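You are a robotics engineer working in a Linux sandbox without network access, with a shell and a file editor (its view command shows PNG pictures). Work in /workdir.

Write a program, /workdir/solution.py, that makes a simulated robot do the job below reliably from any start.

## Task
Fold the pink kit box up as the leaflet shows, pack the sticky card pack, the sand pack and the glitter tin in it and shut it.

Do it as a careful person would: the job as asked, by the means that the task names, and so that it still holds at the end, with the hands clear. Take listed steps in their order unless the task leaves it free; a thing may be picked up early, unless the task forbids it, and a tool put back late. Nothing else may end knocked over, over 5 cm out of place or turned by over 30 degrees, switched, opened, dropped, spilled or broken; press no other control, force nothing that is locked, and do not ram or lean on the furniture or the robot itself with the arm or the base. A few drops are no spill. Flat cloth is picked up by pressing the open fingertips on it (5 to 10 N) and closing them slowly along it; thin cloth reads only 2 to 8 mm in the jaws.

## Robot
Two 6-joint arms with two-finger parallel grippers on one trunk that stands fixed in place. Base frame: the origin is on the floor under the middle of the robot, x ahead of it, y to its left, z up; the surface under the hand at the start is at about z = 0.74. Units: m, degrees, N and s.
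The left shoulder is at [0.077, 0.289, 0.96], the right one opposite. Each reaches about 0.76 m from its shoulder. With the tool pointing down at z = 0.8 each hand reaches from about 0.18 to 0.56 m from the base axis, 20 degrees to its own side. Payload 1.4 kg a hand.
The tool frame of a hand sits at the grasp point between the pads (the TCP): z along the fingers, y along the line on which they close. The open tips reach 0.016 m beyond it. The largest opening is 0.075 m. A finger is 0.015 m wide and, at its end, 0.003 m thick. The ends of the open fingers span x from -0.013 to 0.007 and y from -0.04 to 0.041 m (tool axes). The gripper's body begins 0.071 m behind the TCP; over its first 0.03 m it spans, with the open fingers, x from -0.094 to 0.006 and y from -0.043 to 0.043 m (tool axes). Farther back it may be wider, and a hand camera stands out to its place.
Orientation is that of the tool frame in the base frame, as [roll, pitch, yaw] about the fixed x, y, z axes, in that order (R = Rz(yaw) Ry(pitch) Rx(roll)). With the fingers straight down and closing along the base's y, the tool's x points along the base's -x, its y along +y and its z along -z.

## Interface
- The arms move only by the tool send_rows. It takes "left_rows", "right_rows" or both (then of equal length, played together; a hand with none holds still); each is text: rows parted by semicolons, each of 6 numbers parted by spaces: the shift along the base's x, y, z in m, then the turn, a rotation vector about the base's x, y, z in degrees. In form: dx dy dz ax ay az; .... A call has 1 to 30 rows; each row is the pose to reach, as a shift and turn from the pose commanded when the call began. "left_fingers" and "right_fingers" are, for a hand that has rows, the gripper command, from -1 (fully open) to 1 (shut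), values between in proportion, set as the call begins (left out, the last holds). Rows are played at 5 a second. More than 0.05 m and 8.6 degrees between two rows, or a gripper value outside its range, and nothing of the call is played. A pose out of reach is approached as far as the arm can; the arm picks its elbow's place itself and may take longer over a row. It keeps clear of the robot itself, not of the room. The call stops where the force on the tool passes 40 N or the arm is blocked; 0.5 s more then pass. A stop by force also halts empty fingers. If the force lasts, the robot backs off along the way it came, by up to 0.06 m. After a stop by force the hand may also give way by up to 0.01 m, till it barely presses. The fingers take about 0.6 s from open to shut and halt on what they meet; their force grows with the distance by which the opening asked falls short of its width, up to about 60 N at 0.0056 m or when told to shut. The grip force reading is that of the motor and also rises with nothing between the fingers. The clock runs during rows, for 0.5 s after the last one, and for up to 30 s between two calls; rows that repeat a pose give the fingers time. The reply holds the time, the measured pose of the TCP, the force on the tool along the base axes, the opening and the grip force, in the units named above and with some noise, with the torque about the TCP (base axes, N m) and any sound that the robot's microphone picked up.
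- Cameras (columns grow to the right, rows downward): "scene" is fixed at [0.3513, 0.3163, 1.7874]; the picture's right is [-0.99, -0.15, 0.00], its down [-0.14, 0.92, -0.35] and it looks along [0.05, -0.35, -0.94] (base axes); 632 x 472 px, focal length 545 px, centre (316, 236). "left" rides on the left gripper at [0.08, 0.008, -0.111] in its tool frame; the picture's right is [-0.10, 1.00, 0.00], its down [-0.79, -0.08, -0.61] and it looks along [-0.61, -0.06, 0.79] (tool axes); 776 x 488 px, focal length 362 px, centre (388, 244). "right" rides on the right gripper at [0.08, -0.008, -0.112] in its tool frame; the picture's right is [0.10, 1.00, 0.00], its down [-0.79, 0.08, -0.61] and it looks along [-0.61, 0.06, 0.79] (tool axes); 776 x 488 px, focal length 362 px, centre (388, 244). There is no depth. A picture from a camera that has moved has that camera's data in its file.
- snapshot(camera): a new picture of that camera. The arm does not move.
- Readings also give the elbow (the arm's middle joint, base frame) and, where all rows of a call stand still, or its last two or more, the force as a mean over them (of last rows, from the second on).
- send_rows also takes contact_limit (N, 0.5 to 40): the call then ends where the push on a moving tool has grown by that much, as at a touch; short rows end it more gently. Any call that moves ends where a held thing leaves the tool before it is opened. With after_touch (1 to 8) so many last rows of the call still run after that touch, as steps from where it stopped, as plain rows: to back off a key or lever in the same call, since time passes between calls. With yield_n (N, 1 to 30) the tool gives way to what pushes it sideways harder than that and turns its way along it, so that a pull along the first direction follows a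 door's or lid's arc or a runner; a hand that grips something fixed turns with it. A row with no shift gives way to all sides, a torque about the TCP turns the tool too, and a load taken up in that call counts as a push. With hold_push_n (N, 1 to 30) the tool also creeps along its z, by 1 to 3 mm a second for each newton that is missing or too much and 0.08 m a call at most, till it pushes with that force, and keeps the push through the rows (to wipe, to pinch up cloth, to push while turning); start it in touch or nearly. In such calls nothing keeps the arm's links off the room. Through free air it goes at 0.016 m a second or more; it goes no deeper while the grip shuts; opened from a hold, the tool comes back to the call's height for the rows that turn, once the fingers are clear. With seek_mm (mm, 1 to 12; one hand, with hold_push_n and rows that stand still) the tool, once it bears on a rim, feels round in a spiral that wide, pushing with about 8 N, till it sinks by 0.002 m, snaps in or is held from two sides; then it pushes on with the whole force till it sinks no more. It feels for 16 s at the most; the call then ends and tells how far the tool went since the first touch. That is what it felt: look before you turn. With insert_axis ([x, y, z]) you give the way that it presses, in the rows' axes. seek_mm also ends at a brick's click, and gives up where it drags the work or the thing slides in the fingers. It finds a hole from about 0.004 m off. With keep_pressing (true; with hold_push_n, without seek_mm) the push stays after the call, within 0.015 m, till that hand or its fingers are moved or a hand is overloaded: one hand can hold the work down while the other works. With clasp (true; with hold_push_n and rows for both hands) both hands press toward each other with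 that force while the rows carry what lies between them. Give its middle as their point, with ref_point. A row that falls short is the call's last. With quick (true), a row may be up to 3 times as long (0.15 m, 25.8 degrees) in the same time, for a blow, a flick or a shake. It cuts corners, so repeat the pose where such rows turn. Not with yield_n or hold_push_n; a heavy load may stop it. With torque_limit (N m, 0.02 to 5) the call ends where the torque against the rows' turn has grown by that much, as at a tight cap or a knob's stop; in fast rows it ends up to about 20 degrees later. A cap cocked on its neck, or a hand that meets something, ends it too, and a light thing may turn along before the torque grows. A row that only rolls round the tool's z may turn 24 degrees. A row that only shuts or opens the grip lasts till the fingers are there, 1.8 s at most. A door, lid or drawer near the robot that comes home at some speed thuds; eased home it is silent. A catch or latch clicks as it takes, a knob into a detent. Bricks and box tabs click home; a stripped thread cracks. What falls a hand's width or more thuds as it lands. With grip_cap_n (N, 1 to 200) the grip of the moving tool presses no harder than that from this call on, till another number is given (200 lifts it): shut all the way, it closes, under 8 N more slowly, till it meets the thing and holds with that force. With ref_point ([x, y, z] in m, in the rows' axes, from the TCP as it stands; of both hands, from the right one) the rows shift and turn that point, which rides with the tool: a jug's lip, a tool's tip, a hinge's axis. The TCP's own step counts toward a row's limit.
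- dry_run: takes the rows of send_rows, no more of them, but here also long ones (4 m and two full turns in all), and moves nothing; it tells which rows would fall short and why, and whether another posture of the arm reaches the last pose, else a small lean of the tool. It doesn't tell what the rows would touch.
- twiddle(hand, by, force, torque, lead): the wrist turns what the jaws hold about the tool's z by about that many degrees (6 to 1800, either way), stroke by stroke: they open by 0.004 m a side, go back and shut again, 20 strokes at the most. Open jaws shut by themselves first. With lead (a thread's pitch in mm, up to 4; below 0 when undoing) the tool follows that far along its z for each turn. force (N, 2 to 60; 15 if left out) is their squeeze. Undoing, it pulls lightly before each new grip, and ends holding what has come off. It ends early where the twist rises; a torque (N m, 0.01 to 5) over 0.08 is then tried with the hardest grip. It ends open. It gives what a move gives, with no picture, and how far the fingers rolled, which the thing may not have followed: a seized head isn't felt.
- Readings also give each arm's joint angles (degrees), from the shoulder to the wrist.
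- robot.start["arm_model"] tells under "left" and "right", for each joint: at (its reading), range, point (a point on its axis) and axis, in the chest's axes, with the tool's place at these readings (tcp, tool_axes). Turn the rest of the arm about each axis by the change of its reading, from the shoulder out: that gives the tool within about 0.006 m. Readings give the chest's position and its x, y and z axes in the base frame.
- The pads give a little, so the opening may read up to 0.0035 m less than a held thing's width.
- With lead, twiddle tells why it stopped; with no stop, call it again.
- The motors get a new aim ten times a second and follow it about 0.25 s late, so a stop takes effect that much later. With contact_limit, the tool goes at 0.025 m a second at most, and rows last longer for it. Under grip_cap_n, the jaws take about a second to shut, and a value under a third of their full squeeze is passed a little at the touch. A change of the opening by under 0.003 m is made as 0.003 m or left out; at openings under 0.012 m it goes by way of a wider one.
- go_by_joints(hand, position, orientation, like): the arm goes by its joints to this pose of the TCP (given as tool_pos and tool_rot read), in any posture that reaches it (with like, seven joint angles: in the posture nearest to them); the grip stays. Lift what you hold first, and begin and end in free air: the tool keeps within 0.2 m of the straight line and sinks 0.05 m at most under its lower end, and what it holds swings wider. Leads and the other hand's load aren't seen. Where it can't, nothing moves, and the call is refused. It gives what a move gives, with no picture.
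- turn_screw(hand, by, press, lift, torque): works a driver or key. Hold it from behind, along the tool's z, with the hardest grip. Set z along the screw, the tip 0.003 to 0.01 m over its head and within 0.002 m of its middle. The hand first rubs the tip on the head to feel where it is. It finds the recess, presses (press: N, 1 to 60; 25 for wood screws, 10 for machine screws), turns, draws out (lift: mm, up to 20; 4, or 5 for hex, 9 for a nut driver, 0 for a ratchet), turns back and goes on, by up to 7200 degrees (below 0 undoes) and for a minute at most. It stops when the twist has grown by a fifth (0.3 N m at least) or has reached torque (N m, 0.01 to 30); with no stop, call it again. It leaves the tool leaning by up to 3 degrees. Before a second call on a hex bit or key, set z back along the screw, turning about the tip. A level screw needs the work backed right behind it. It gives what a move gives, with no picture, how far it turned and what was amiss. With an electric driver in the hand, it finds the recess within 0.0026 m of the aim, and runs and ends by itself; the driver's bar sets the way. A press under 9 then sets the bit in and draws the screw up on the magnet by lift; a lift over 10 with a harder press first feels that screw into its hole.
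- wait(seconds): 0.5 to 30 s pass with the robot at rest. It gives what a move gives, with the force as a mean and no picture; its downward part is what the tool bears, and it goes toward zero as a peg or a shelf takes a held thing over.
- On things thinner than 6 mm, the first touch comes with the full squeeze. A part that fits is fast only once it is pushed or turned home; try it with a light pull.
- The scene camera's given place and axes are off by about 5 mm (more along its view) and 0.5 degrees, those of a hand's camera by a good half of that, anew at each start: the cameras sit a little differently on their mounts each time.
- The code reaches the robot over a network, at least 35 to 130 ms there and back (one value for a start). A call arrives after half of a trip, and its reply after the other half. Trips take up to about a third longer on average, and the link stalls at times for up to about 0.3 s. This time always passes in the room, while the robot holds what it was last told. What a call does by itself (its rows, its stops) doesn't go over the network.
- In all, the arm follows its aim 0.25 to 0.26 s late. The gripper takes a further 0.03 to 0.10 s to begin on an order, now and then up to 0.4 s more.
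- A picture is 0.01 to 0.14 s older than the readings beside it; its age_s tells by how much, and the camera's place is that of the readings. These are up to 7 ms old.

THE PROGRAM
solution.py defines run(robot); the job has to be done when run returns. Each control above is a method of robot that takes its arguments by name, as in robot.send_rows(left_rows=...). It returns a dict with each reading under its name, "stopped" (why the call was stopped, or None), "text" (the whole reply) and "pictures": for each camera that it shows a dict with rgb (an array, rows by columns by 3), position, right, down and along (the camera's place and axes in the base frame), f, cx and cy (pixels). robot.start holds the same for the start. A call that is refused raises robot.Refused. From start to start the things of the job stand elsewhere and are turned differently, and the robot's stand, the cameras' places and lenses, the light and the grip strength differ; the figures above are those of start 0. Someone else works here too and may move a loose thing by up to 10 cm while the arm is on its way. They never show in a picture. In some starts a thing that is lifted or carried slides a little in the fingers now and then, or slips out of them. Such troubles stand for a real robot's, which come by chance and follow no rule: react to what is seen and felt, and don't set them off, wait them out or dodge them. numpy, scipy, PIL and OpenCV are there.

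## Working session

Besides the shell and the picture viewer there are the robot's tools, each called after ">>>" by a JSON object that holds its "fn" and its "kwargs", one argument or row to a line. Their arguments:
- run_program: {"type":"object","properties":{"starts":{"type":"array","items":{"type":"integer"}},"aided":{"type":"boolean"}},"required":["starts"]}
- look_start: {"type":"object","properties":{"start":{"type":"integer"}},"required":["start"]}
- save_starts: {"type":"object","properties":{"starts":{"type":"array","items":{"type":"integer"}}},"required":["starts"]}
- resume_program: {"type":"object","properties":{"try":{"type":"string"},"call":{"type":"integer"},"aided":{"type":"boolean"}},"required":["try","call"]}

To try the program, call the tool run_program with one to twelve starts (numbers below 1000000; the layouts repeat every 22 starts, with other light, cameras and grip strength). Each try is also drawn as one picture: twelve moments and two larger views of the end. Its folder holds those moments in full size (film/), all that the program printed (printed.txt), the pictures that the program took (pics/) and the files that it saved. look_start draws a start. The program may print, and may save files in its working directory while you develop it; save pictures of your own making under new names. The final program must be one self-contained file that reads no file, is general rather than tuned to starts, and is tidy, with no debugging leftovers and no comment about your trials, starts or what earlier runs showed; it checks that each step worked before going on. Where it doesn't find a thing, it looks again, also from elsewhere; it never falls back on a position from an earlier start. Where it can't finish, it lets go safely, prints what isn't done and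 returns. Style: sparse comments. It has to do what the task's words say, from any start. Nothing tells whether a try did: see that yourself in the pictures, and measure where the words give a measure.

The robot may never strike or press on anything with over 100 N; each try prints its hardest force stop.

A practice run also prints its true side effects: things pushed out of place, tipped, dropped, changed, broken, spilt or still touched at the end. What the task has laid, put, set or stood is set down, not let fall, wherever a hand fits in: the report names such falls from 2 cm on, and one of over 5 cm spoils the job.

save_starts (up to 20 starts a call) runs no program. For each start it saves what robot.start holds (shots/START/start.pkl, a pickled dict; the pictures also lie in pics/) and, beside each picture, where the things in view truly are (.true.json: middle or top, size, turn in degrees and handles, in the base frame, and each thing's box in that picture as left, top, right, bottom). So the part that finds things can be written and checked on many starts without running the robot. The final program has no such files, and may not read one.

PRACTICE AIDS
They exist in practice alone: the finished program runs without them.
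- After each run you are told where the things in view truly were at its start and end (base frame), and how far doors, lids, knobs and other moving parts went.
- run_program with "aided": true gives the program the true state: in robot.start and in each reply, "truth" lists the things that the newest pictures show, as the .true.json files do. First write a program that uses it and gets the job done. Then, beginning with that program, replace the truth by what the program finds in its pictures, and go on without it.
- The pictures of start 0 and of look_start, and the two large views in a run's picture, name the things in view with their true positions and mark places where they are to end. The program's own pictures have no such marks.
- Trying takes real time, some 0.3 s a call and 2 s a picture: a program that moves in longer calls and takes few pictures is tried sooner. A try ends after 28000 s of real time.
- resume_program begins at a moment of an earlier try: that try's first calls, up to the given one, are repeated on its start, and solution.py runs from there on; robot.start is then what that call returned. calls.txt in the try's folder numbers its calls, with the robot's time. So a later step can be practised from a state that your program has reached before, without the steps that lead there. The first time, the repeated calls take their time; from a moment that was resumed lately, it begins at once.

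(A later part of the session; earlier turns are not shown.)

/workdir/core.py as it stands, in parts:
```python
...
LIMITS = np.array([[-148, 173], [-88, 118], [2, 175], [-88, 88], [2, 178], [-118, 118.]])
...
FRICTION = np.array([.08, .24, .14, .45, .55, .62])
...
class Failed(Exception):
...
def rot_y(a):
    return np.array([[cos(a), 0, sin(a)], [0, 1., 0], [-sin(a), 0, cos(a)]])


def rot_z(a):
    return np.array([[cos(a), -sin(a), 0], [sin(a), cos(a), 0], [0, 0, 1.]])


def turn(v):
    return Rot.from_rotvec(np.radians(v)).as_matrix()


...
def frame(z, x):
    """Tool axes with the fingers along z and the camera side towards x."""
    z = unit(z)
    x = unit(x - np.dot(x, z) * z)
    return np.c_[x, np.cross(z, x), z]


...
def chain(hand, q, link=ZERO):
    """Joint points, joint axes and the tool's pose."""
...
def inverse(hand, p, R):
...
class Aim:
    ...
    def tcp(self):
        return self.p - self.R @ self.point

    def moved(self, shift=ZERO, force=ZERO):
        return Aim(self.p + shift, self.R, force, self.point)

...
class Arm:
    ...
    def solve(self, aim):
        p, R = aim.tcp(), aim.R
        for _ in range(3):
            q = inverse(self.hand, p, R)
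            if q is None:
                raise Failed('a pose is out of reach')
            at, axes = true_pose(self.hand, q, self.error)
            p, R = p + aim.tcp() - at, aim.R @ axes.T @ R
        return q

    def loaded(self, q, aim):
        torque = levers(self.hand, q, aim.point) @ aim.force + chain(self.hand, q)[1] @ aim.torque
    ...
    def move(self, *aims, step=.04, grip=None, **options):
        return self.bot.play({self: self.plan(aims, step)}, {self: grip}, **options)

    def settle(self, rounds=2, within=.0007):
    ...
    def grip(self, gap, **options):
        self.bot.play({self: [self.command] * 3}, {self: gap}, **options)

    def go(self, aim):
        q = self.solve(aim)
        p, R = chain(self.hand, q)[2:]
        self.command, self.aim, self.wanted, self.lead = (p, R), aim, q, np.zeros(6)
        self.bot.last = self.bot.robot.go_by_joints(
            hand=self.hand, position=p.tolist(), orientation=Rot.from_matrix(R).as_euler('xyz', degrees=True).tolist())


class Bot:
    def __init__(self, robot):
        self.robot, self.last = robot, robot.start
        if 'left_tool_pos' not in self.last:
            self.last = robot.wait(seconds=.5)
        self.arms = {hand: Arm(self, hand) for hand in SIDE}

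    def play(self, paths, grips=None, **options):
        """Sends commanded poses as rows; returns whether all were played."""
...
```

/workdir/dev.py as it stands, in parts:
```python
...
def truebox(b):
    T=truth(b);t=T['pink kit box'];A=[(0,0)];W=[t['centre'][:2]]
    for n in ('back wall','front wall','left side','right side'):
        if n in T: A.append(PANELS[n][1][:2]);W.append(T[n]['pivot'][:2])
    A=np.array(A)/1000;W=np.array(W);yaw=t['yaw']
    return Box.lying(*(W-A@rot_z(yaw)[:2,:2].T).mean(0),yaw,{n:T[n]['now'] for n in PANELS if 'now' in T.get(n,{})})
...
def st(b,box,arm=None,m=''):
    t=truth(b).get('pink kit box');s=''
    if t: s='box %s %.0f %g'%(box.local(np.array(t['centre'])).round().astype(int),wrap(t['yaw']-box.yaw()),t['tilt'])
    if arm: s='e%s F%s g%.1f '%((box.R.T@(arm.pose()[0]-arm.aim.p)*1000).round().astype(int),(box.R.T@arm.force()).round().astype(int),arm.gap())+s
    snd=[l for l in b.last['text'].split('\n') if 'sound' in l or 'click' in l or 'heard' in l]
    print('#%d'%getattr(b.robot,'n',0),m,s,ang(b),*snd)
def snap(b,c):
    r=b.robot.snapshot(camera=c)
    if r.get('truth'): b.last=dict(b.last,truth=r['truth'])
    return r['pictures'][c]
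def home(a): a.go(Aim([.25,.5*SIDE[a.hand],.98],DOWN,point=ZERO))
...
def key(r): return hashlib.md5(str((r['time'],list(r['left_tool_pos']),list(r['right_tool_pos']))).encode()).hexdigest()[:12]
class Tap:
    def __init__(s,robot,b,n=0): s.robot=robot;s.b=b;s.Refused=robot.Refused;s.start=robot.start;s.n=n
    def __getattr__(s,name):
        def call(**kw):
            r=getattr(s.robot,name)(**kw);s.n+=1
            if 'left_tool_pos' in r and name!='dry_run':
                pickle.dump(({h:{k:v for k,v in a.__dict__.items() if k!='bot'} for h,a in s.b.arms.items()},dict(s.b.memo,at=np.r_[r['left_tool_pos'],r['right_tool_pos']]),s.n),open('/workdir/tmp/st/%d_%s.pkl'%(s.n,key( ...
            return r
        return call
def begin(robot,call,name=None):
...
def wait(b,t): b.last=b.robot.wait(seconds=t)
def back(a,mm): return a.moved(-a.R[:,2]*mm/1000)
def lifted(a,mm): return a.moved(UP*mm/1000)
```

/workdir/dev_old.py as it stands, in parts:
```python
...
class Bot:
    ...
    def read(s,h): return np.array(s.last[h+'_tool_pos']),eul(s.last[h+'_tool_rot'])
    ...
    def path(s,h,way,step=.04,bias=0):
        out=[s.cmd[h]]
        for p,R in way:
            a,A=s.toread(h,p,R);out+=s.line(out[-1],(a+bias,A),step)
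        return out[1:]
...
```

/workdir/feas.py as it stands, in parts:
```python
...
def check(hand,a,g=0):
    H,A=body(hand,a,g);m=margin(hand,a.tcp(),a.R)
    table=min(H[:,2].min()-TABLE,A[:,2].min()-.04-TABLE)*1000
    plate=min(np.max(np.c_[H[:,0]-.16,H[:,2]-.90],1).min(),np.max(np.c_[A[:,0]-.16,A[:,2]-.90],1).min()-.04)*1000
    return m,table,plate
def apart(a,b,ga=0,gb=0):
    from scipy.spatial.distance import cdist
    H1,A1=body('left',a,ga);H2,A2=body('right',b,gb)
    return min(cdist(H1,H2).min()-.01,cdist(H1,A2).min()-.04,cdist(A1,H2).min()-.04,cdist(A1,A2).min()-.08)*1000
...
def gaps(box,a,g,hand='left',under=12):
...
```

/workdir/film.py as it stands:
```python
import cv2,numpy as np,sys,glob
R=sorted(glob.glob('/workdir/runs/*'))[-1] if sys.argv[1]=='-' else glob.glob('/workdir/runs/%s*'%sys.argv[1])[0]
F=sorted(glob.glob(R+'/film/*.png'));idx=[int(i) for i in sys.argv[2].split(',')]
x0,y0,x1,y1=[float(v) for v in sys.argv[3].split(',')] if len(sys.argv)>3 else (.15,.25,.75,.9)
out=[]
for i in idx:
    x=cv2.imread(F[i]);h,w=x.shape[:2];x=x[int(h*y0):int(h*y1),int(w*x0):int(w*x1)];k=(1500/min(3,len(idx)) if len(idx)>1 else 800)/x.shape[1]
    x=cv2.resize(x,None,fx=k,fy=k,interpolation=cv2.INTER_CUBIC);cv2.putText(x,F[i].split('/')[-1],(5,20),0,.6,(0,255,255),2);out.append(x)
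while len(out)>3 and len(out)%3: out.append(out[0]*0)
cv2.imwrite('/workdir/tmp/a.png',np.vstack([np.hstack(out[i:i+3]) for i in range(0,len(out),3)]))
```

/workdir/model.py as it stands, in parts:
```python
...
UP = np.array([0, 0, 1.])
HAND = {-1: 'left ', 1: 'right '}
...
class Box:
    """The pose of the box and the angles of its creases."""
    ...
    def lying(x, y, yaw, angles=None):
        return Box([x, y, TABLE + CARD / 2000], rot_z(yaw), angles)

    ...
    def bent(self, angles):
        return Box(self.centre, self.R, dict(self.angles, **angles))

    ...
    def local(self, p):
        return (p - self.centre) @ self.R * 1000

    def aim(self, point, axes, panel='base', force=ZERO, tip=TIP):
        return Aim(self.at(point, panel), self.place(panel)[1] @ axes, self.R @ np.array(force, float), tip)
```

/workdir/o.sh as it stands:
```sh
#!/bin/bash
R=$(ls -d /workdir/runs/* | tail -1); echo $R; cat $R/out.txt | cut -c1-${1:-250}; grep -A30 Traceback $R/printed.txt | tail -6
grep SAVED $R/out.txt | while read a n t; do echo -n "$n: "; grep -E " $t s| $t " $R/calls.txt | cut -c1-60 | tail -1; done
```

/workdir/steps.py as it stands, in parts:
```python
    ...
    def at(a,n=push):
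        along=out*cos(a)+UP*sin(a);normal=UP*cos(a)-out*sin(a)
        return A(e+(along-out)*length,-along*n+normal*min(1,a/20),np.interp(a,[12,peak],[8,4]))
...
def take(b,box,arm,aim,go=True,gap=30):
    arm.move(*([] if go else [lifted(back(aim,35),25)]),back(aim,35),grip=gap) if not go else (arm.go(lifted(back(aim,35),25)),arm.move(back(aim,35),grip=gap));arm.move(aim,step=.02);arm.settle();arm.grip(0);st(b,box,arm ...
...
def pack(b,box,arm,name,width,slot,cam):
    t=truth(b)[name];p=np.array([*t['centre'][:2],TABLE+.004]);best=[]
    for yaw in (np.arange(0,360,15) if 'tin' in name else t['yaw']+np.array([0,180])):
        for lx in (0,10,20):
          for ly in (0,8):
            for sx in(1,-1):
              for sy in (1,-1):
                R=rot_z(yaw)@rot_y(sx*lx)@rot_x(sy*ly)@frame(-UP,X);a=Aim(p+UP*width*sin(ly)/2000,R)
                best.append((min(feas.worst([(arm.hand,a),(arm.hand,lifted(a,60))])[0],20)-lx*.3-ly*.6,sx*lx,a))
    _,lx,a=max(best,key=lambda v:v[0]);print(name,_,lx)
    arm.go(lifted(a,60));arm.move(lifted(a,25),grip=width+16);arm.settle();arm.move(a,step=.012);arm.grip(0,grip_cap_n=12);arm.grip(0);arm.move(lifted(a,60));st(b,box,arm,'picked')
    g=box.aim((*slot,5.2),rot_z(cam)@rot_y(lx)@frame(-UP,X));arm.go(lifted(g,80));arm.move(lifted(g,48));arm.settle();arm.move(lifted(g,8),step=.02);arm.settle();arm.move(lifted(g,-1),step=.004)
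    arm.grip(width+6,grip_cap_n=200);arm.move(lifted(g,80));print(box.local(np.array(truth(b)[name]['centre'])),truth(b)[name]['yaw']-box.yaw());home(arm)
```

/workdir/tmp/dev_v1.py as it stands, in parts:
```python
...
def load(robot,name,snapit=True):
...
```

>>> {"fn": "resume_program", "kwargs": {
  "try": "042_start1",
  "call": 244,
  "aided": true
}}

```text
start 1: the program crashed; ended at 393 s after 36 calls; force stops 0; side effects: kit sand is still touched; picture: runs/044_start1/film.png
truly, at the start (base frame, m): pink kit box middle [0.416, -0.038, 0.741], turned -92.0 degrees; sticky card pack middle [0.37, -0.352, 0.748], turned 7.0 degrees; pink kit box inside top [0.417, -0.038, 0.743], turned -92.0 degrees; sand pack middle [0.609, 0.262, 0.749], turned 132.0 degrees; glitter tin middle [0.383, 0.231, 0.749], turned -76.0 degrees; pink kit box right front ear middle [0.319, -0.134, 0.741], turned to -0.0 degrees (shut 90.0, open 0.0); pink kit box right side middle [0.413, -0.137, 0.741], turned to -0.0 degrees (shut 90.0, open 0.0); pink kit box front wall middle [0.324, -0.035, 0.741], turned to -0.0 degrees (shut 90.0, open 0.0); pink kit box right back ear middle [0.504, -0.139, 0.741], turned to 0.0 degrees (shut 90.0, open 0.0); pink kit box wall top middle [0.298, -0.035, 0.741], turned to -0.0 degrees (shut 90.0, open 0.0); pink kit box left front ear middle [0.324, 0.064, 0.741], turned to -0.0 degrees (shut 90.0, open 0.0); pink kit box inner wall middle [0.273, -0.034, 0.741], turned to 0.0 degrees (shut 90.0, open 0.0); pink kit box left side middle [0.419, 0.061, 0.741], turned to -0.0 degrees (shut 90.0, open 0.0); pink kit box back wall middle [0.507, -0.04, 0.741], turned to -0.0 degrees (shut 90.0, open 0.0);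 pink kit box right lid wing middle [0.594, -0.132, 0.741], turned to 0.0 degrees (shut 90.0, open 0.0); pink kit box left back ear middle [0.51, 0.058, 0.741], turned to 0.0 degrees (shut 90.0, open 0.0)
truly, at the end (base frame, m): pink kit box middle [0.412, -0.019, 0.741], turned -179.0 degrees; sticky card pack middle [0.37, -0.352, 0.748], turned 7.0 degrees; pink kit box inside top [0.412, -0.021, 0.743], turned -179.0 degrees; sand pack middle [0.61, 0.262, 0.807], turned 132.0 degrees; glitter tin middle [0.383, 0.231, 0.749], turned -76.0 degrees; pink kit box wall top middle [0.41, 0.047, 0.787], turned to 79.1 degrees (shut 90.0, open 0.0); pink kit box front wall middle [0.41, 0.05, 0.764], turned to 89.5 degrees (shut 90.0, open 0.0); pink kit box inner wall middle [0.41, 0.043, 0.766], turned to 99.9 degrees (shut 90.0, open 0.0); pink kit box left side middle [0.488, -0.018, 0.764], turned to 89.3 degrees (shut 90.0, open 0.0); pink kit box lid flap middle [0.418, -0.261, 0.774], turned to 86.5 degrees (shut 90.0, open 0.0); pink kit box left back ear middle [0.464, -0.083, 0.764], turned to 91.4 degrees (shut 90.0, open 0.0); pink kit box right lid wing middle [0.34, -0.201, 0.767], turned to 77.0 degrees (shut 90.0, open 0.0); pink kit box right side middle [0.335, -0.021, 0.764], turned to 88.8 degrees (shut 90.0, open 0.0); pink kit box back wall middle [0.414, -0.111, 0.743], turned to 4.8 degrees (shut 90.0, open 0.0); pink kit box right back ear middle [0.362, -0.085, 0.764], turned to 94.2 degrees (shut 90.0, open 0.0); pink kit box lid middle [0.416, -0.197, 0.751], turned to -0.1 degrees (shut 90.0, open 0.0)
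truly, parts that move: pink kit box right front ear turns from 90 (shut) to 0 (open) degrees: -0 at the start, -0 to 89.6 on the way, 89.6 at the end; pink kit box right side turns from 90 (shut) to 0 (open) degrees: -0 at the start, -0 to 88.8 on the way, 88.8 at the end; pink kit box front wall turns from 90 (shut) to 0 (open) degrees: -0 at the start, -0 to 89.5 on the way, 89.5 at the end; pink kit box right back ear turns from 90 (shut) to 0 (open) degrees: 0 at the start, 0 to 94.4 on the way, 94.2 at the end; pink kit box wall top turns from 90 (shut) to 0 (open) degrees: -0 at the start, -0 to 79.1 on the way, 79.1 at the end; pink kit box left front ear turns from 90 (shut) to 0 (open) degrees: -0 at the start, -0 to 89.6 on the way, 89.6 at the end; pink kit box inner wall turns from 90 (shut) to 0 (open) degrees: 0 at the start, 0 to 99.9 on the way, 99.9 at the end; pink kit box left side turns from 90 (shut) to 0 (open) degrees: -0 at the start, -0 to 89.3 on the way, 89.3 at the end
Traceback (most recent call last):
  File "solution.py", line 9, in run
    pack(b,box,L,'sand pack',40,(-39,6),90);snap(b,'scene');box=truebox(b)
    ~~~~^^^^^^^^^^^^^^^^^^^^^^^^^^^^^^^^^^^
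  File "/workdir/steps.py", line 139, in pack
    g=box.aim((*slot,5.2),rot_z(cam)@rot_y(lx)@frame(-UP,X));arm.go(lifted(g,80));arm.move(lifted(g,48));arm.settle();arm.move(lifted(g,8),step=.02);arm.settle();arm.move(lifted(g,-1),step=.004)
                                                             ~~~~~~^^^^^^^^^^^^^^
  File "/workdir/core.py", line 253, in go
    q = self.solve(aim)
  File "/workdir/core.py", line 214, in solve
    raise Failed('a pose is out of reach')
core.Failed: a pose is out of reach
```

```bash
cd /workdir && ./o.sh 200 | sed -E 's/([lr][fb]e|fw|iw|wt|ls|rs)=[0-9]* ?//g'
```

```text
/workdir/runs/044_start1
#251 taken e[ 0  0 -1] F[1 0 2] g2.1 box [-8  0  1] 0 0 bw=4 llw=77 
#255 carried e[3 2 0] F[-1  0  1] g2.1 box [3 2 1] 1 0 bw=4 llw=77 
#257 released e[-4 -1 -1] F[2 1 3] g25.1 box [1 1 0] 1 0 bw=4 llw=77 
[418.6  -1.  741.2] -179.0
#263 low 13 e[2 0 0] F[-1  0  0] g34.0 box [0 0 0] 0 0 bw=4 llw=77 rlw=77 
#265 grip e[ 1 -2  3] F[-1  0 -2] g2.1 box [2 0 6] 0 4 bw=5 llw=77 l=2 lf=32 rlw=77 
#267 peak e[-2  2  4] F[ 0  0 -5] g2.1 box [ 7 13  6] 2 4 bw=4 llw=77 lf=151 rlw=77 
#270 released e[-8  0  1] F[ 1 -1 -6] g25.1 box [ 7 18  0] 0 0 bw=5 llw=77 lf=86 rlw=77 
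[412.  -19.  741.2] -179.0
sand pack 9.2 20
#280 picked e[-5  1 -1] F[ 1  0 -1] g40.9 box [0 0 0] 0 0 bw=5 lf=86 rlw=77 
                                                             ~~~~~~^^^^^^^^^^^^^^
  File "/workdir/core.py", line 253, in go
    q = self.solve(aim)
  File "/workdir/core.py", line 214, in solve
    raise Failed('a pose is out of reach')
core.Failed: a pose is out of reach
```

```bash
cd /workdir && cat > solution.py <<'E'
import sys
sys.path.insert(0,'/workdir')
from steps import *
def run(robot):
    b,L,R=begin(robot,280);box=Box.lying(.412,-.019,-179)
    a=Aim([.49,.2,TABLE+.004],L.aim.R);L.move(lifted(a,60),lifted(a,6));L.move(lifted(a,-1),step=.004);L.grip(60,grip_cap_n=200);L.move(lifted(a,60));home(L);snap(b,'scene')
    pack(b,box,L,'sand pack',40,(-39,6),90);snap(b,'scene');box=truebox(b)
    pack(b,box,R,'sticky card pack',52,(26,-17),180);snap(b,'scene');box=truebox(b)
    pack(b,box,L,'glitter tin',37,(26,36),90);wait(b,.5);snap(b,'scene')
E
```

```text
(no output)
```

>>> {"fn": "resume_program", "kwargs": {
  "try": "044_start1",
  "call": 280,
  "aided": true
}}

```text
start 1: the program crashed; ended at 409 s after 14 calls; force stops 0; side effects: kit sand is still touched; picture: runs/045_start1/film.png
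truly, at the start (base frame, m): pink kit box middle [0.416, -0.038, 0.741], turned -92.0 degrees; sticky card pack middle [0.37, -0.352, 0.748], turned 7.0 degrees; pink kit box inside top [0.417, -0.038, 0.743], turned -92.0 degrees; sand pack middle [0.609, 0.262, 0.749], turned 132.0 degrees; glitter tin middle [0.383, 0.231, 0.749], turned -76.0 degrees; pink kit box right front ear middle [0.319, -0.134, 0.741], turned to -0.0 degrees (shut 90.0, open 0.0); pink kit box right side middle [0.413, -0.137, 0.741], turned to -0.0 degrees (shut 90.0, open 0.0); pink kit box front wall middle [0.324, -0.035, 0.741], turned to -0.0 degrees (shut 90.0, open 0.0); pink kit box right back ear middle [0.504, -0.139, 0.741], turned to 0.0 degrees (shut 90.0, open 0.0); pink kit box wall top middle [0.298, -0.035, 0.741], turned to -0.0 degrees (shut 90.0, open 0.0); pink kit box left front ear middle [0.324, 0.064, 0.741], turned to -0.0 degrees (shut 90.0, open 0.0); pink kit box inner wall middle [0.273, -0.034, 0.741], turned to 0.0 degrees (shut 90.0, open 0.0); pink kit box left side middle [0.419, 0.061, 0.741], turned to -0.0 degrees (shut 90.0, open 0.0); pink kit box back wall middle [0.507, -0.04, 0.741], turned to -0.0 degrees (shut 90.0, open 0.0); pink kit box right lid wing middle [0.594, -0.132, 0.741], turned to 0.0 degrees (shut 90.0, open 0.0); pink kit box left back ear middle [0.51, 0.058, 0.741], turned to 0.0 degrees (shut 90.0, open 0.0)
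truly, at the end (base frame, m): pink kit box middle [0.412, -0.019, 0.741], turned -179.0 degrees; sticky card pack middle [0.37, -0.352, 0.748], turned 7.0 degrees; pink kit box inside top [0.412, -0.021, 0.743], turned -179.0 degrees; sand pack middle [0.491, 0.2, 0.812], turned 132.0 degrees; glitter tin middle [0.383, 0.231, 0.749], turned -76.0 degrees; pink kit box wall top middle [0.41, 0.047, 0.787], turned to 79.1 degrees (shut 90.0, open 0.0); pink kit box front wall middle [0.41, 0.05, 0.764], turned to 89.5 degrees (shut 90.0, open 0.0); pink kit box inner wall middle [0.41, 0.043, 0.766], turned to 99.9 degrees (shut 90.0, open 0.0); pink kit box left side middle [0.488, -0.018, 0.764], turned to 89.3 degrees (shut 90.0, open 0.0); pink kit box right side middle [0.335, -0.021, 0.764], turned to 88.8 degrees (shut 90.0, open 0.0); pink kit box left back ear middle [0.464, -0.083, 0.764], turned to 91.4 degrees (shut 90.0, open 0.0); pink kit box right back ear middle [0.362, -0.085, 0.764], turned to 94.2 degrees (shut 90.0, open 0.0); pink kit box back wall middle [0.414, -0.111, 0.743], turned to 4.8 degrees (shut 90.0, open 0.0); pink kit box lid flap middle [0.418, -0.261, 0.774], turned to 86.5 degrees (shut 90.0, open 0.0); pink kit box right lid wing middle [0.34, -0.201, 0.767], turned to 77.0 degrees (shut 90.0, open 0.0); pink kit box left lid wing middle [0.492, -0.197, 0.767], turned to 77.1 degrees (shut 90.0, open 0.0)
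truly, parts that move: pink kit box right front ear turns from 90 (shut) to 0 (open) degrees: -0 at the start, -0 to 89.6 on the way, 89.6 at the end; pink kit box right side turns from 90 (shut) to 0 (open) degrees: -0 at the start, -0 to 88.8 on the way, 88.8 at the end; pink kit box front wall turns from 90 (shut) to 0 (open) degrees: -0 at the start, -0 to 89.5 on the way, 89.5 at the end; pink kit box right back ear turns from 90 (shut) to 0 (open) degrees: 0 at the start, 0 to 94.4 on the way, 94.2 at the end; pink kit box wall top turns from 90 (shut) to 0 (open) degrees: -0 at the start, -0 to 79.1 on the way, 79.1 at the end; pink kit box left front ear turns from 90 (shut) to 0 (open) degrees: -0 at the start, -0 to 89.6 on the way, 89.6 at the end; pink kit box inner wall turns from 90 (shut) to 0 (open) degrees: 0 at the start, 0 to 99.9 on the way, 99.9 at the end; pink kit box left side turns from 90 (shut) to 0 (open) degrees: -0 at the start, -0 to 89.3 on the way, 89.3 at the end
Traceback (most recent call last):
  File "solution.py", line 7, in run
    pack(b,box,L,'sand pack',40,(-39,6),90);snap(b,'scene');box=truebox(b)
    ~~~~^^^^^^^^^^^^^^^^^^^^^^^^^^^^^^^^^^^
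  File "/workdir/steps.py", line 139, in pack
    g=box.aim((*slot,5.2),rot_z(cam)@rot_y(lx)@frame(-UP,X));arm.go(lifted(g,80));arm.move(lifted(g,48));arm.settle();arm.move(lifted(g,8),step=.02);arm.settle();arm.move(lifted(g,-1),step=.004)
                                                             ~~~~~~^^^^^^^^^^^^^^
  File "/workdir/core.py", line 256, in go
    self.bot.last = self.bot.robot.go_by_joints(
                    ~~~~~~~~~~~~~~~~~~~~~~~~~~~^
  File "/workdir/dev.py", line 31, in call
    r=getattr(s.robot,name)(**kw);s.n+=1
Refused: it found no way there; nothing moved
```

```bash
cd /workdir && ./o.sh 200 | sed -E 's/([lr][fb]e|fw|iw|wt|ls|rs)=[0-9]* ?//g'; ls runs/045*/pics; tail -2 runs/045*/calls.txt
```

```text
/workdir/runs/045_start1
sand pack 20.0 0
#293 picked e[-5 -1 -2] F[1 1 7] g39.6 box [0 0 0] 0 0 bw=5 lf=86 
           ~~~~~~~~~~~~^^
Refused: it found no way there; nothing moved
338_scene.json
338_scene.png
292 407.8 s send_rows
293 408.8 s send_rows
```

```bash
cd /workdir && python3 - <<'E'
s=open('/workdir/core.py').read()
a=s.index("    def go(self, aim):");b=s.index("class Bot:")
s=s[:a]+'''    def go(self, aim, grip=None):
        """Goes by the joints, through free air."""
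        start, q = self.wanted, self.solve(aim)
        n = int(max(abs(q - start).max() / 6, np.linalg.norm(aim.tcp() - self.aim.tcp()) / .04)) + 1
        self.aim, self.wanted, self.lead = aim, q, np.clip(2 * (q - start), -FRICTION, FRICTION)
        path = [chain(self.hand, start + (q - start) * t + self.lead)[2:] for t in np.arange(1, n + 1) / n]
        return self.bot.play({self: path}, {self: grip})


'''+s[b:]
open('/workdir/core.py','w').write(s)
E
cat > solution.py <<'E'
import sys
sys.path.insert(0,'/workdir')
from steps import *
def run(robot):
    b,arm,R=begin(robot,293);L=arm;box=Box.lying(.412,-.019,-179);name='sand pack';width=40
    g=box.aim((-39,6,5.2),rot_z(90)@frame(-UP,X));print(inverse('left',g.tcp(),g.R),arm.wanted);arm.go(lifted(g,80));arm.move(lifted(g,48));arm.settle();arm.move(lifted(g,8),step=.02);arm.settle();arm.move(lifted(g,-1),step=.004)
    arm.grip(width+6,grip_cap_n=200);arm.move(lifted(g,80));home(arm);snap(b,'scene');box=truebox(b)
    pack(b,box,R,'sticky card pack',52,(26,-17),180);snap(b,'scene');box=truebox(b)
    pack(b,box,L,'glitter tin',37,(26,36),90);wait(b,.5);snap(b,'scene')
E
```

```text
(no output)
```

>>> {"fn": "resume_program", "kwargs": {
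  "try": "045_start1",
  "call": 293,
  "aided": true
}}

```text
start 1: the program ran to its end; ended at 490 s after 43 calls; force stops 0; side effects: kit sand was dropped, not set down; sticky card pack was let fall 4 cm into its place; sand pack was let fall 7 cm into its place; glitter tin was let fall 4 cm into its place; picture: runs/046_start1/film.png
truly, at the start (base frame, m): pink kit box middle [0.416, -0.038, 0.741], turned -92.0 degrees; sticky card pack middle [0.37, -0.352, 0.748], turned 7.0 degrees; pink kit box inside top [0.417, -0.038, 0.743], turned -92.0 degrees; sand pack middle [0.609, 0.262, 0.749], turned 132.0 degrees; glitter tin middle [0.383, 0.231, 0.749], turned -76.0 degrees; pink kit box right front ear middle [0.319, -0.134, 0.741], turned to -0.0 degrees (shut 90.0, open 0.0); pink kit box right side middle [0.413, -0.137, 0.741], turned to -0.0 degrees (shut 90.0, open 0.0); pink kit box front wall middle [0.324, -0.035, 0.741], turned to -0.0 degrees (shut 90.0, open 0.0); pink kit box right back ear middle [0.504, -0.139, 0.741], turned to 0.0 degrees (shut 90.0, open 0.0); pink kit box wall top middle [0.298, -0.035, 0.741], turned to -0.0 degrees (shut 90.0, open 0.0); pink kit box left front ear middle [0.324, 0.064, 0.741], turned to -0.0 degrees (shut 90.0, open 0.0); pink kit box inner wall middle [0.273, -0.034, 0.741], turned to 0.0 degrees (shut 90.0, open 0.0); pink kit box left side middle [0.419, 0.061, 0.741], turned to -0.0 degrees (shut 90.0, open 0.0); pink kit box back wall middle [0.507, -0.04, 0.741], turned to -0.0 degrees (shut 90.0, open 0.0); pink kit box right lid wing middle [0.594, -0.132, 0.741], turned to 0.0 degrees (shut 90.0, open 0.0); pink kit box left back ear middle [0.51, 0.058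, 0.741], turned to 0.0 degrees (shut 90.0, open 0.0)
truly, at the end (base frame, m): pink kit box middle [0.412, -0.019, 0.741], turned -179.0 degrees; sticky card pack middle [0.395, -0.045, 0.761], turned 161.0 degrees; pink kit box inside top [0.412, -0.021, 0.743], turned -179.0 degrees; sand pack middle [0.453, -0.01, 0.752], turned -99.0 degrees; glitter tin middle [0.356, -0.022, 0.766], turned 87.0 degrees; pink kit box lid flap middle [0.417, -0.261, 0.774], turned to 86.4 degrees (shut 90.0, open 0.0); pink kit box right lid wing middle [0.34, -0.201, 0.767], turned to 77.0 degrees (shut 90.0, open 0.0); pink kit box lid middle [0.416, -0.197, 0.75], turned to -0.1 degrees (shut 90.0, open 0.0)
truly, parts that move: pink kit box right front ear turns from 90 (shut) to 0 (open) degrees: -0 at the start, -0 to -0 on the way, -0 at the end; pink kit box right side turns from 90 (shut) to 0 (open) degrees: -0 at the start, -0 to 88.8 on the way, 88.7 at the end; pink kit box front wall turns from 90 (shut) to 0 (open) degrees: -0 at the start, -0 to -0 on the way, -0 at the end; pink kit box right back ear turns from 90 (shut) to 0 (open) degrees: 0 at the start, 0 to 94.2 on the way, 94.2 at the end; pink kit box wall top turns from 90 (shut) to 0 (open) degrees: -0 at the start, -0 to 79.1 on the way, 79.1 at the end; pink kit box left front ear turns from 90 (shut) to 0 (open) degrees: -0 at the start, -0 to -0 on the way, -0 at the end; pink kit box inner wall turns from 90 (shut) to 0 (open) degrees: 0 at the start, 0 to 99.9 on the way, 99.9 at the end; pink kit box left side turns from 90 (shut) to 0 (open) degrees: -0 at the start, -0 to 89.3 on the way, 89.3 at the end
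```

```bash
cd /workdir && ./o.sh 200 | sed -E 's/([lr][fb]e|fw|iw|wt|ls|rs)=[0-9]* ?//g'; ls runs/046*/pics; tail -2 runs/046*/calls.txt
```

```text
/workdir/runs/046_start1
[ 35.54  58.95  67.04  54.    90.   126.54] [ 14.85  57.71  55.49  70.5   88.41 -29.25]
STOP None ['left hand out of reach, approached as far as the arm can: row 26 (row 26: joint 6 at its end (1 is at the shoulder); short by 0.005 m and 5.0 degrees)']
STOP None ['left hand out of reach, approached as far as the arm can: row 1 (row 1: joint 6 at its end (1 is at the shoulder); short by 0.019 m and 6.0 degrees)']
STOP None ['left hand out of reach, approached as far as the arm can: row 1 (row 1: joint 6 at its end (1 is at the shoulder); short by 0.018 m and 3.0 degrees)']
STOP None ['left hand out of reach, approached as far as the arm can: row 2 (row 2: joint 6 at its end (1 is at the shoulder); short by 0.005 m and 1.0 degrees)']
STOP None ['left hand out of reach, approached as far as the arm can: row 1 (row 1: joint 6 at its end (1 is at the shoulder); short by 0.007 m and 5.0 degrees)']
sticky card pack 20.0 0
#309 picked e[-6  2 -1] F[2 0 5] g51.1 box [0 0 0] 0 0 bw=5 llw=77 lf=86 rlw=77 
STOP None ['right hand out of reach, approached as far as the arm can: row 6 (row 6: joint 6 at its end (1 is at the shoulder); short by 0.011 m and 5.0 degrees)']
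STOP None ['right hand out of reach, approached as far as the arm can: row 1 (row 1: joint 6 at its end (1 is at the shoulder); short by 0.016 m and 6.0 degrees)']
STOP None ['right hand out of reach, approached as far as the arm can: row 1 (row 1: joint 6 at its end (1 is at the shoulder); short by 0.015 m and 5.0 degrees)']
STOP None ['right hand out of reach, approached as far as the arm can: row 2 (row 2: joint 6 at its end (1 is at the shoulder); short by 0.005 m and 2.0 degrees)']
STOP None ['right hand out of reach, approached as far as the arm can: row 1 (row 1: joint 6 at its end (1 is at the shoulder); short by 0.011 m and 5.0 degrees)']
[16.47 26.72 19.8 ] 339.0
glitter tin 20.0 0
#326 picked e[-7  4 -2] F[ 2 -2  1] g35.9 box [0 0 0] 0 0 bw=5 llw=77 lf=86 rlw=77 
STOP None ['left hand out of reach, approached as far as the arm can: row 5 (row 5: joint 6 at its end (1 is at the shoulder); short by 0.008 m and 7.0 degrees)']
STOP None ['left hand out of reach, approached as far as the arm can: row 1 (row 1: joint 6 at its end (1 is at the shoulder); short by 0.014 m and 6.0 degrees)']
STOP None ['left hand out of reach, approached as far as the arm can: row 1 (row 1: joint 6 at its end (1 is at the shoulder); short by 0.018 m and 5.0 degrees)']
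STOP None ['left hand out of reach, approached as far as the arm can: row 1 (row 1: joint 6 at its end (1 is at the shoulder); short by 0.005 m and 1.0 degrees)']
STOP None ['left hand out of reach, approached as far as the arm can: row 1 (row 1: joint 6 at its end (1 is at the shoulder); short by 0.005 m and 6.0 degrees)']
[56.04  2.02 24.8 ] 266.0
355_scene.json
355_scene.png
373_scene.json
373_scene.png
392_scene.json
392_scene.png
335 490.2 s wait
336 490.3 s snapshot
```

```bash
cd /workdir && python3 - <<'E'
s=open('/workdir/core.py').read()
s=s.replace("""            p, R = p + aim.tcp() - at, aim.R @ axes.T @ R
        return q""","""            p, R = p + aim.tcp() - at, aim.R @ axes.T @ R
        if np.any(q < LIMITS[:, 0]) or np.any(q > LIMITS[:, 1]):
            raise Failed('a pose is out of reach %s' % q)
        return q""")
open('/workdir/core.py','w').write(s)
E
sed -i 's/rot_z(90)@frame/rot_z(270)@frame/; s/(26,-17),180/(26,-17),0/; s/(26,36),90/(26,34),55/' solution.py; python3 -c "
from steps import *
from feas import *
A={s+n:90 for s in HAND.values() for n in('side','back ear','front ear')};A.update({'front wall':90,'wall top':80,'inner wall':100})
box=Box.lying(.412,-.019,-179,A)
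for h,sl,c,g in(('left',(-39,6),270,46),('right',(26,-17),0,58),('left',(26,34),55,43),('left',(26,34),0,43),('left',(26,34),35,43)):
  a=box.aim((*sl,5.2),rot_z(c)@frame(-UP,X));print(np.round(check(h,a)),np.round(check(h,lifted(a,80))),gaps(box,a,g))"
```

```text
[-99.  42. 248.] [-99. 122. 248.] {'b': 3, 'ls': 1}
[ 35.  42. 116.] [ 21. 122. 116.] {'b': 3, 'fw': 8, 'wt': 3, 'iw': 3, 'rfe': 8}
[ 20.  42. 126.] [ 20. 122. 140.] {'b': 3}
[ 24.  42. 106.] [  9. 122. 117.] {'b': 3, 'bw': 11, 'rbe': 0}
[ 32.  42. 118.] [ 18. 122. 120.] {'b': 3, 'rbe': 11}
```

```bash
cd /workdir && sed -i 's/(-39,6,5.2)/(39,6,5.2)/; s/(26,-17),0/(-26,-17),0/; s/(26,34),55/(-26,34),20/' solution.py; sed -i 's/for lx in (0,10,20):/for lx in (20,):/; s/for sx in(1,-1):/for sx in(1,):/' steps.py; python3 -c "
from steps import *
from feas import *
A={s+n:90 for s in HAND.values() for n in('side','back ear','front ear')};A.update({'front wall':90,'wall top':80,'inner wall':100})
box=Box.lying(.412,-.019,-179,A)
for h,sl,c,g,l in(('left',(39,6),270,46,0),('right',(-26,-17),0,58,20),('left',(-26,34),20,43,20),('left',(-26,34),-40,43,20),('left',(-26,34),0,43,20)):
  a=box.aim((*sl,5.2),rot_z(c)@rot_y(l)@frame(-UP,X));print(np.round(check(h,a)),np.round(check(h,lifted(a,80))),gaps(box,a,g))"
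```

```text
[ 32.  42. 105.] [ 19. 122. 147.] {'b': 3, 'rs': 1}
[ 57.  38. 124.] [ 43. 118. 130.] {'b': 1, 'fw': 7, 'wt': 1, 'iw': 0, 'lfe': 9}
[ 37.  38. 113.] [ 23. 118. 130.] {'b': 1, 'bw': 10, 'lbe': 0}
[ 50.  38. 121.] [ 42. 118. 155.] {'b': 1, 'lbe': 2}
[ 44.  38. 122.] [ 33. 118. 130.] {'b': 1, 'bw': 11, 'lbe': 1}
```

```bash
cd /workdir && sed -i 's/(-26,-17),0/(-26,-14),0/; s/(-26,34),20/(-28,36),-70/' solution.py; python3 -c "
from steps import *
from feas import *
A={s+n:90 for s in HAND.values() for n in('side','back ear','front ear')};A.update({'front wall':90,'wall top':80,'inner wall':100})
box=Box.lying(.412,-.019,-179,A)
for h,sl,c,g,l in(('left',(-28,36),-70,43,20),):
  a=box.aim((*sl,5.2),rot_z(c)@rot_y(l)@frame(-UP,X));print(np.round(check(h,a)),np.round(check(h,lifted(a,80))),gaps(box,a,g))"
```

```text
[ 47.  38. 125.] [ 38. 118. 155.] {'b': 1, 'ls': 11, 'lbe': 11}
```

>>> {"fn": "resume_program", "kwargs": {
  "try": "045_start1",
  "call": 293,
  "aided": true
}}

```text
start 1: the program ran to its end; ended at 482 s after 53 calls; force stops 0; side effects: none; picture: runs/047_start1/film.png
truly, at the start (base frame, m): pink kit box middle [0.416, -0.038, 0.741], turned -92.0 degrees; sticky card pack middle [0.37, -0.352, 0.748], turned 7.0 degrees; pink kit box inside top [0.417, -0.038, 0.743], turned -92.0 degrees; sand pack middle [0.609, 0.262, 0.749], turned 132.0 degrees; glitter tin middle [0.383, 0.231, 0.749], turned -76.0 degrees; pink kit box right front ear middle [0.319, -0.134, 0.741], turned to -0.0 degrees (shut 90.0, open 0.0); pink kit box right side middle [0.413, -0.137, 0.741], turned to -0.0 degrees (shut 90.0, open 0.0); pink kit box front wall middle [0.324, -0.035, 0.741], turned to -0.0 degrees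 (shut 90.0, open 0.0); pink kit box right back ear middle [0.504, -0.139, 0.741], turned to 0.0 degrees (shut 90.0, open 0.0); pink kit box wall top middle [0.298, -0.035, 0.741], turned to -0.0 degrees (shut 90.0, open 0.0); pink kit box left front ear middle [0.324, 0.064, 0.741], turned to -0.0 degrees (shut 90.0, open 0.0); pink kit box inner wall middle [0.273, -0.034, 0.741], turned to 0.0 degrees (shut 90.0, open 0.0); pink kit box left side middle [0.419, 0.061, 0.741], turned to -0.0 degrees (shut 90.0, open 0.0); pink kit box back wall middle [0.507, -0.04, 0.741], turned to -0.0 degrees (shut 90.0, open 0.0); pink kit box right lid wing middle [0.594, -0.132, 0.741], turned to 0.0 degrees (shut 90.0, open 0.0); pink kit box left back ear middle [0.51, 0.058, 0.741], turned to 0.0 degrees (shut 90.0, open 0.0)
truly, at the end (base frame, m): pink kit box middle [0.411, -0.02, 0.741], turned -179.0 degrees; sticky card pack middle [0.441, -0.01, 0.751], turned 2.0 degrees; pink kit box inside top [0.411, -0.021, 0.743], turned -179.0 degrees; sand pack middle [0.371, -0.028, 0.752], turned 91.0 degrees; glitter tin middle [0.437, -0.054, 0.76], turned -41.0 degrees; pink kit box lid flap middle [0.417, -0.261, 0.774], turned to 86.4 degrees (shut 90.0, open 0.0); pink kit box right lid wing middle [0.34, -0.201, 0.767], turned to 77.0 degrees (shut 90.0, open 0.0); pink kit box lid middle [0.415, -0.197, 0.75], turned to -0.2 degrees (shut 90.0, open 0.0)
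truly, parts that move: pink kit box right front ear turns from 90 (shut) to 0 (open) degrees: -0 at the start, -0 to -0 on the way, -0 at the end; pink kit box right side turns from 90 (shut) to 0 (open) degrees: -0 at the start, -0 to 88.8 on the way, 88.7 at the end; pink kit box front wall turns from 90 (shut) to 0 (open) degrees: -0 at the start, -0 to 89.5 on the way, 89.5 at the end; pink kit box right back ear turns from 90 (shut) to 0 (open) degrees: 0 at the start, 0 to 94.2 on the way, 94.2 at the end; pink kit box wall top turns from 90 (shut) to 0 (open) degrees: -0 at the start, -0 to 79.1 on the way, 79.1 at the end; pink kit box left front ear turns from 90 (shut) to 0 (open) degrees: -0 at the start, -0 to -0 on the way, -0 at the end; pink kit box inner wall turns from 90 (shut) to 0 (open) degrees: 0 at the start, 0 to 99.9 on the way, 99.9 at the end; pink kit box left side turns from 90 (shut) to 0 (open) degrees: -0 at the start, -0 to 89.3 on the way, 89.3 at the end
```

```bash
cd /workdir && ./o.sh 200 | sed -E 's/([lr][fb]e|fw|iw|wt|ls|rs)=[0-9]* ?//g'; ls runs/047*/pics; tail -2 runs/047*/calls.txt
```

```text
/workdir/runs/047_start1
[ 49.78  60.62  63.77  55.62  90.   -39.22] [ 14.85  57.71  55.49  70.5   88.41 -29.25]
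sticky card pack 14.0 20
#313 picked e[-4  3  1] F[ 2 -2  4] g51.1 box [0 0 0] 0 0 bw=5 llw=77 lf=86 rlw=77 
[-30.17  -9.47   9.8 ] 181.0
glitter tin 14.0 20
#333 picked e[-5  0 -1] F[ 1 -1  8] g35.9 box [0 0 0] 0 0 bw=5 lf=86 rlw=77 
[-25.4   34.45  18.8 ] 138.0
359_scene.json
359_scene.png
380_scene.json
380_scene.png
402_scene.json
402_scene.png
345 481.7 s wait
346 481.8 s snapshot
```

```bash
cd /workdir && cat >> steps.py <<'E'
def on_lid(box,bw,lid,d=108,f=2.5,down=0,x=0):
    psi=bw+lid;t=np.interp(psi,[100,165],[55,20]);R=rot_z(-15*t/55)@frame([0,-sin(t),-cos(t)],X)
    p=box.local(box.bent({'back wall':bw,'lid':lid}).at((x,114+d,-1.2),'lid'))
    return box.aim(p,R,force=f*np.array([0,-sin(psi),cos(psi)])-UP*down,tip=TIP+[0,np.sign(R[2,1])*np.interp(psi,[110,150],[.003,-.001]),0])
def raise_lid(b,box,W,H):
    grip=box.aim((48,-65.5,26),frame([-sin(42),0,-cos(42)],X));take(b,box,W,grip);W.move(grip.moved(force=-UP*6))
    a=on_lid(box,0,0);S=lambda y,z:box.aim((0,y,z),a.R)
    H.go(S(270,70));H.move(S(265,6),grip=0);H.settle();H.move(S(232,5),step=.01);st(b,box,H,'under')
    for seg in ([(15,3),(30,8),(45,12)],[(60,14),(75,16),(88,18)],[(88,28)]):
        H.move(*[on_lid(box,*v,f=2 if v[0]<88 else 2.6,down=v[1]>20) for v in seg],step=.02);st(b,box,H,seg[-1])
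    W.move(W.aim.moved(),grip=24);W.move(back(W.aim,70),step=.02);st(b,box,H,'W out');W.move(W.aim.moved(box.R@(-Y*.1)))
E
cat > solution.py <<'E'
import sys
sys.path.insert(0,'/workdir')
from steps import *
def run(robot):
    b,L,R=begin(robot,345);box=Box.lying(.411,-.020,-179)
    raise_lid(b,box,L,R)
    for l in (38,48,58,66,72,76,80,84,88,90):
        R.move(on_lid(box,86,l,f=2.8,down=1),step=.015);st(b,box,R,l)
E
```

```text
(no output)
```

>>> {"fn": "resume_program", "kwargs": {
  "try": "047_start1",
  "call": 345,
  "aided": true
}}

```text
start 1: the program crashed; ended at 491 s after 6 calls; force stops 0; side effects: kit box front is still touched; kit box inner is still touched; picture: runs/048_start1/film.png
truly, at the start (base frame, m): pink kit box middle [0.416, -0.038, 0.741], turned -92.0 degrees; sticky card pack middle [0.37, -0.352, 0.748], turned 7.0 degrees; pink kit box inside top [0.417, -0.038, 0.743], turned -92.0 degrees; sand pack middle [0.609, 0.262, 0.749], turned 132.0 degrees; glitter tin middle [0.383, 0.231, 0.749], turned -76.0 degrees; pink kit box right front ear middle [0.319, -0.134, 0.741], turned to -0.0 degrees (shut 90.0, open 0.0); pink kit box right side middle [0.413, -0.137, 0.741], turned to -0.0 degrees (shut 90.0, open 0.0); pink kit box front wall middle [0.324, -0.035, 0.741], turned to -0.0 degrees (shut 90.0, open 0.0); pink kit box right back ear middle [0.504, -0.139, 0.741], turned to 0.0 degrees (shut 90.0, open 0.0); pink kit box wall top middle [0.298, -0.035, 0.741], turned to -0.0 degrees (shut 90.0, open 0.0); pink kit box left front ear middle [0.324, 0.064, 0.741], turned to -0.0 degrees (shut 90.0, open 0.0); pink kit box inner wall middle [0.273, -0.034, 0.741], turned to 0.0 degrees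 (shut 90.0, open 0.0); pink kit box left side middle [0.419, 0.061, 0.741], turned to -0.0 degrees (shut 90.0, open 0.0); pink kit box back wall middle [0.507, -0.04, 0.741], turned to -0.0 degrees (shut 90.0, open 0.0); pink kit box right lid wing middle [0.594, -0.132, 0.741], turned to 0.0 degrees (shut 90.0, open 0.0); pink kit box left back ear middle [0.51, 0.058, 0.741], turned to 0.0 degrees (shut 90.0, open 0.0)
truly, at the end (base frame, m): pink kit box middle [0.411, -0.022, 0.742], turned -179.0 degrees; sticky card pack middle [0.441, -0.012, 0.751], turned 2.0 degrees; pink kit box inside top [0.411, -0.023, 0.743], turned -179.0 degrees; sand pack middle [0.371, -0.03, 0.752], turned 91.0 degrees; glitter tin middle [0.436, -0.056, 0.76], turned -42.0 degrees; pink kit box wall top middle [0.41, 0.044, 0.787], turned to 78.6 degrees (shut 90.0, open 0.0); pink kit box inner wall middle [0.41, 0.041, 0.766], turned to 101.8 degrees (shut 90.0, open 0.0); pink kit box front wall middle [0.41, 0.048, 0.764], turned to 89.6 degrees (shut 90.0, open 0.0); pink kit box right side middle [0.334, -0.023, 0.764], turned to 88.7 degrees (shut 90.0, open 0.0); pink kit box right back ear middle [0.361, -0.086, 0.765], turned to 94.2 degrees (shut 90.0, open 0.0); pink kit box left side middle [0.488, -0.02, 0.764], turned to 89.3 degrees (shut 90.0, open 0.0); pink kit box left back ear middle [0.464, -0.086, 0.764], turned to 91.4 degrees (shut 90.0, open 0.0); pink kit box back wall middle [0.413, -0.113, 0.744], turned to 4.8 degrees (shut 90.0, open 0.0); pink kit box right lid wing middle [0.338, -0.202, 0.767], turned to 77.0 degrees (shut 90.0, open 0.0); pink kit box lid middle [0.414, -0.2, 0.75], turned to -0.2 degrees (shut 90.0, open 0.0); pink kit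 box left lid wing middle [0.49, -0.2, 0.767], turned to 77.1 degrees (shut 90.0, open 0.0)
truly, parts that move: pink kit box right front ear turns from 90 (shut) to 0 (open) degrees: -0 at the start, -0 to -0 on the way, -0 at the end; pink kit box right side turns from 90 (shut) to 0 (open) degrees: -0 at the start, -0 to 88.8 on the way, 88.7 at the end; pink kit box front wall turns from 90 (shut) to 0 (open) degrees: -0 at the start, -0 to 89.6 on the way, 89.6 at the end; pink kit box right back ear turns from 90 (shut) to 0 (open) degrees: 0 at the start, 0 to 94.2 on the way, 94.2 at the end; pink kit box wall top turns from 90 (shut) to 0 (open) degrees: -0 at the start, -0 to 79.1 on the way, 78.6 at the end; pink kit box left front ear turns from 90 (shut) to 0 (open) degrees: -0 at the start, -0 to -0 on the way, -0 at the end; pink kit box inner wall turns from 90 (shut) to 0 (open) degrees: 0 at the start, 0 to 101.8 on the way, 101.8 at the end; pink kit box left side turns from 90 (shut) to 0 (open) degrees: -0 at the start, -0 to 89.3 on the way, 89.3 at the end
Traceback (most recent call last):
  File "solution.py", line 6, in run
    raise_lid(b,box,L,R)
    ~~~~~~~~~^^^^^^^^^^^
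  File "/workdir/steps.py", line 148, in raise_lid
    H.go(S(270,70));H.move(S(265,6),grip=0);H.settle();H.move(S(232,5),step=.01);st(b,box,H,'under')
    ~~~~^^^^^^^^^^^
  File "/workdir/core.py", line 256, in go
    start, q = self.wanted, self.solve(aim)
                            ~~~~~~~~~~^^^^^
  File "/workdir/core.py", line 218, in solve
    raise Failed('a pose is out of reach %s' % q)
core.Failed: a pose is out of reach [  25.19   48.6    93.99   75.05  128.56 -125.91]
```

```bash
cd /workdir && ./o.sh 200 | sed -E 's/([lr]fe|fw|iw|wt)=[0-9]* ?//g'; python3 film.py - 6,9,11 .3,.3,.7,.8
```

```text
/workdir/runs/048_start1
#350 taken e[ 1  1 -1] F[-3  0 -3] g8.7 box [0 1 1] 0 0 bw=5 lbe=91 llw=77 ls=89 rbe=94 rlw=77 rs=89 
  File "/workdir/core.py", line 256, in go
    start, q = self.wanted, self.solve(aim)
                            ~~~~~~~~~~^^^^^
  File "/workdir/core.py", line 218, in solve
    raise Failed('a pose is out of reach %s' % q)
core.Failed: a pose is out of reach [  25.19   48.6    93.99   75.05  128.56 -125.91]
```

```bash
cd /workdir && cat > mock.py <<'E'
import sys,glob,os,pickle,re,runpy;sys.path.insert(0,'/workdir')
from dev import *
import dev,feas
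call=int(re.search(r'begin\(robot,(\d+)',open('/workdir/solution.py').read()).group(1))
d,memo,_=pickle.load(open(max(glob.glob('/workdir/tmp/st/%d_*.pkl'%call),key=os.path.getmtime),'rb'))
class M:
    Refused=Exception
    def __init__(s): s.c={h:d[h]['command'] for h in SIDE};s.start=s.r();s.w=[]
    def r(s):
        o=dict(time=0,text='',stopped=None,truth=memo.get('truth',[]),pictures={k:None for k in('scene','left','right')})
        for h,(p,R) in s.c.items(): o.update({h+'_tool_pos':p,h+'_tool_rot':Rot.from_matrix(R).as_euler('xyz',degrees=True),h+'_joint angles':np.insert(inverse(h,p,R),2,0),h+'_finger_gap':.002,h+'_gripper_force':0})
        return o
    def send_rows(s,**k):
        rows={h:np.array([x.split() for x in k[h+'_rows'].split(';')],float) for h in SIDE if h+'_rows' in k};c0=dict(s.c);w=[]
        for i in range(len(list(rows.values())[0])):
            for h in rows: s.c[h]=(c0[h][0]+rows[h][i,:3],turn(rows[h][i,3:])@c0[h][1])
            A={h:Aim(*s.c[h],point=ZERO) for h in SIDE};w+=[[*feas.check(h,A[h]),feas.apart(A['left'],A['right'])] for h in rows]
        w=np.min(w,0)
        if w[0]<8 or w[1]<0 or w[2]<15 or w[3]<10: print('MOCK',list(rows),w.round(),[f.lineno for f in __import__('traceback').extract_stack() if 'steps' in f.filename or 'solution' in f.filename],file=sys.stderr)
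        return s.r()
    def wait(s,**k): return s.r()
    snapshot=wait
dev.Tap.save=False;os.chdir('/workdir/tmp')
runpy.run_path('/workdir/solution.py')['run'](M());print('mock ok',file=sys.stderr)
E
python3 - <<'E'
s=open('/workdir/dev.py').read()
s=s.replace("class Tap:\n","class Tap:\n    save=True\n").replace("if 'left_tool_pos' in r and name!='dry_run':","if s.save and 'left_tool_pos' in r and name!='dry_run':").replace("dict(s.b.memo,at=","dict(s.b.memo,truth=r.get('truth'),at=")
open('/workdir/dev.py','w').write(s)
s=open('/workdir/steps.py').read()
s=s.replace("R=rot_z(-15*t/55)@frame([0,-sin(t),-cos(t)],X)","R=rot_z(-25*t/55)@frame([0,-sin(t),-cos(t)],X-UP*.25)")
open('/workdir/steps.py','w').write(s)
E
python3 mock.py 2>&1 | tail
```

```text
    ~~~~~~~~~^^^^^^^^^^^
  File "/workdir/steps.py", line 148, in raise_lid
    H.go(S(270,70));H.move(S(265,6),grip=0);H.settle();H.move(S(232,5),step=.01);st(b,box,H,'under')
    ~~~~^^^^^^^^^^^
  File "/workdir/core.py", line 256, in go
    start, q = self.wanted, self.solve(aim)
                            ~~~~~~~~~~^^^^^
  File "/workdir/core.py", line 218, in solve
    raise Failed('a pose is out of reach %s' % q)
core.Failed: a pose is out of reach [  22.72   52.66   84.81   84.32  123.35 -130.62]
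```

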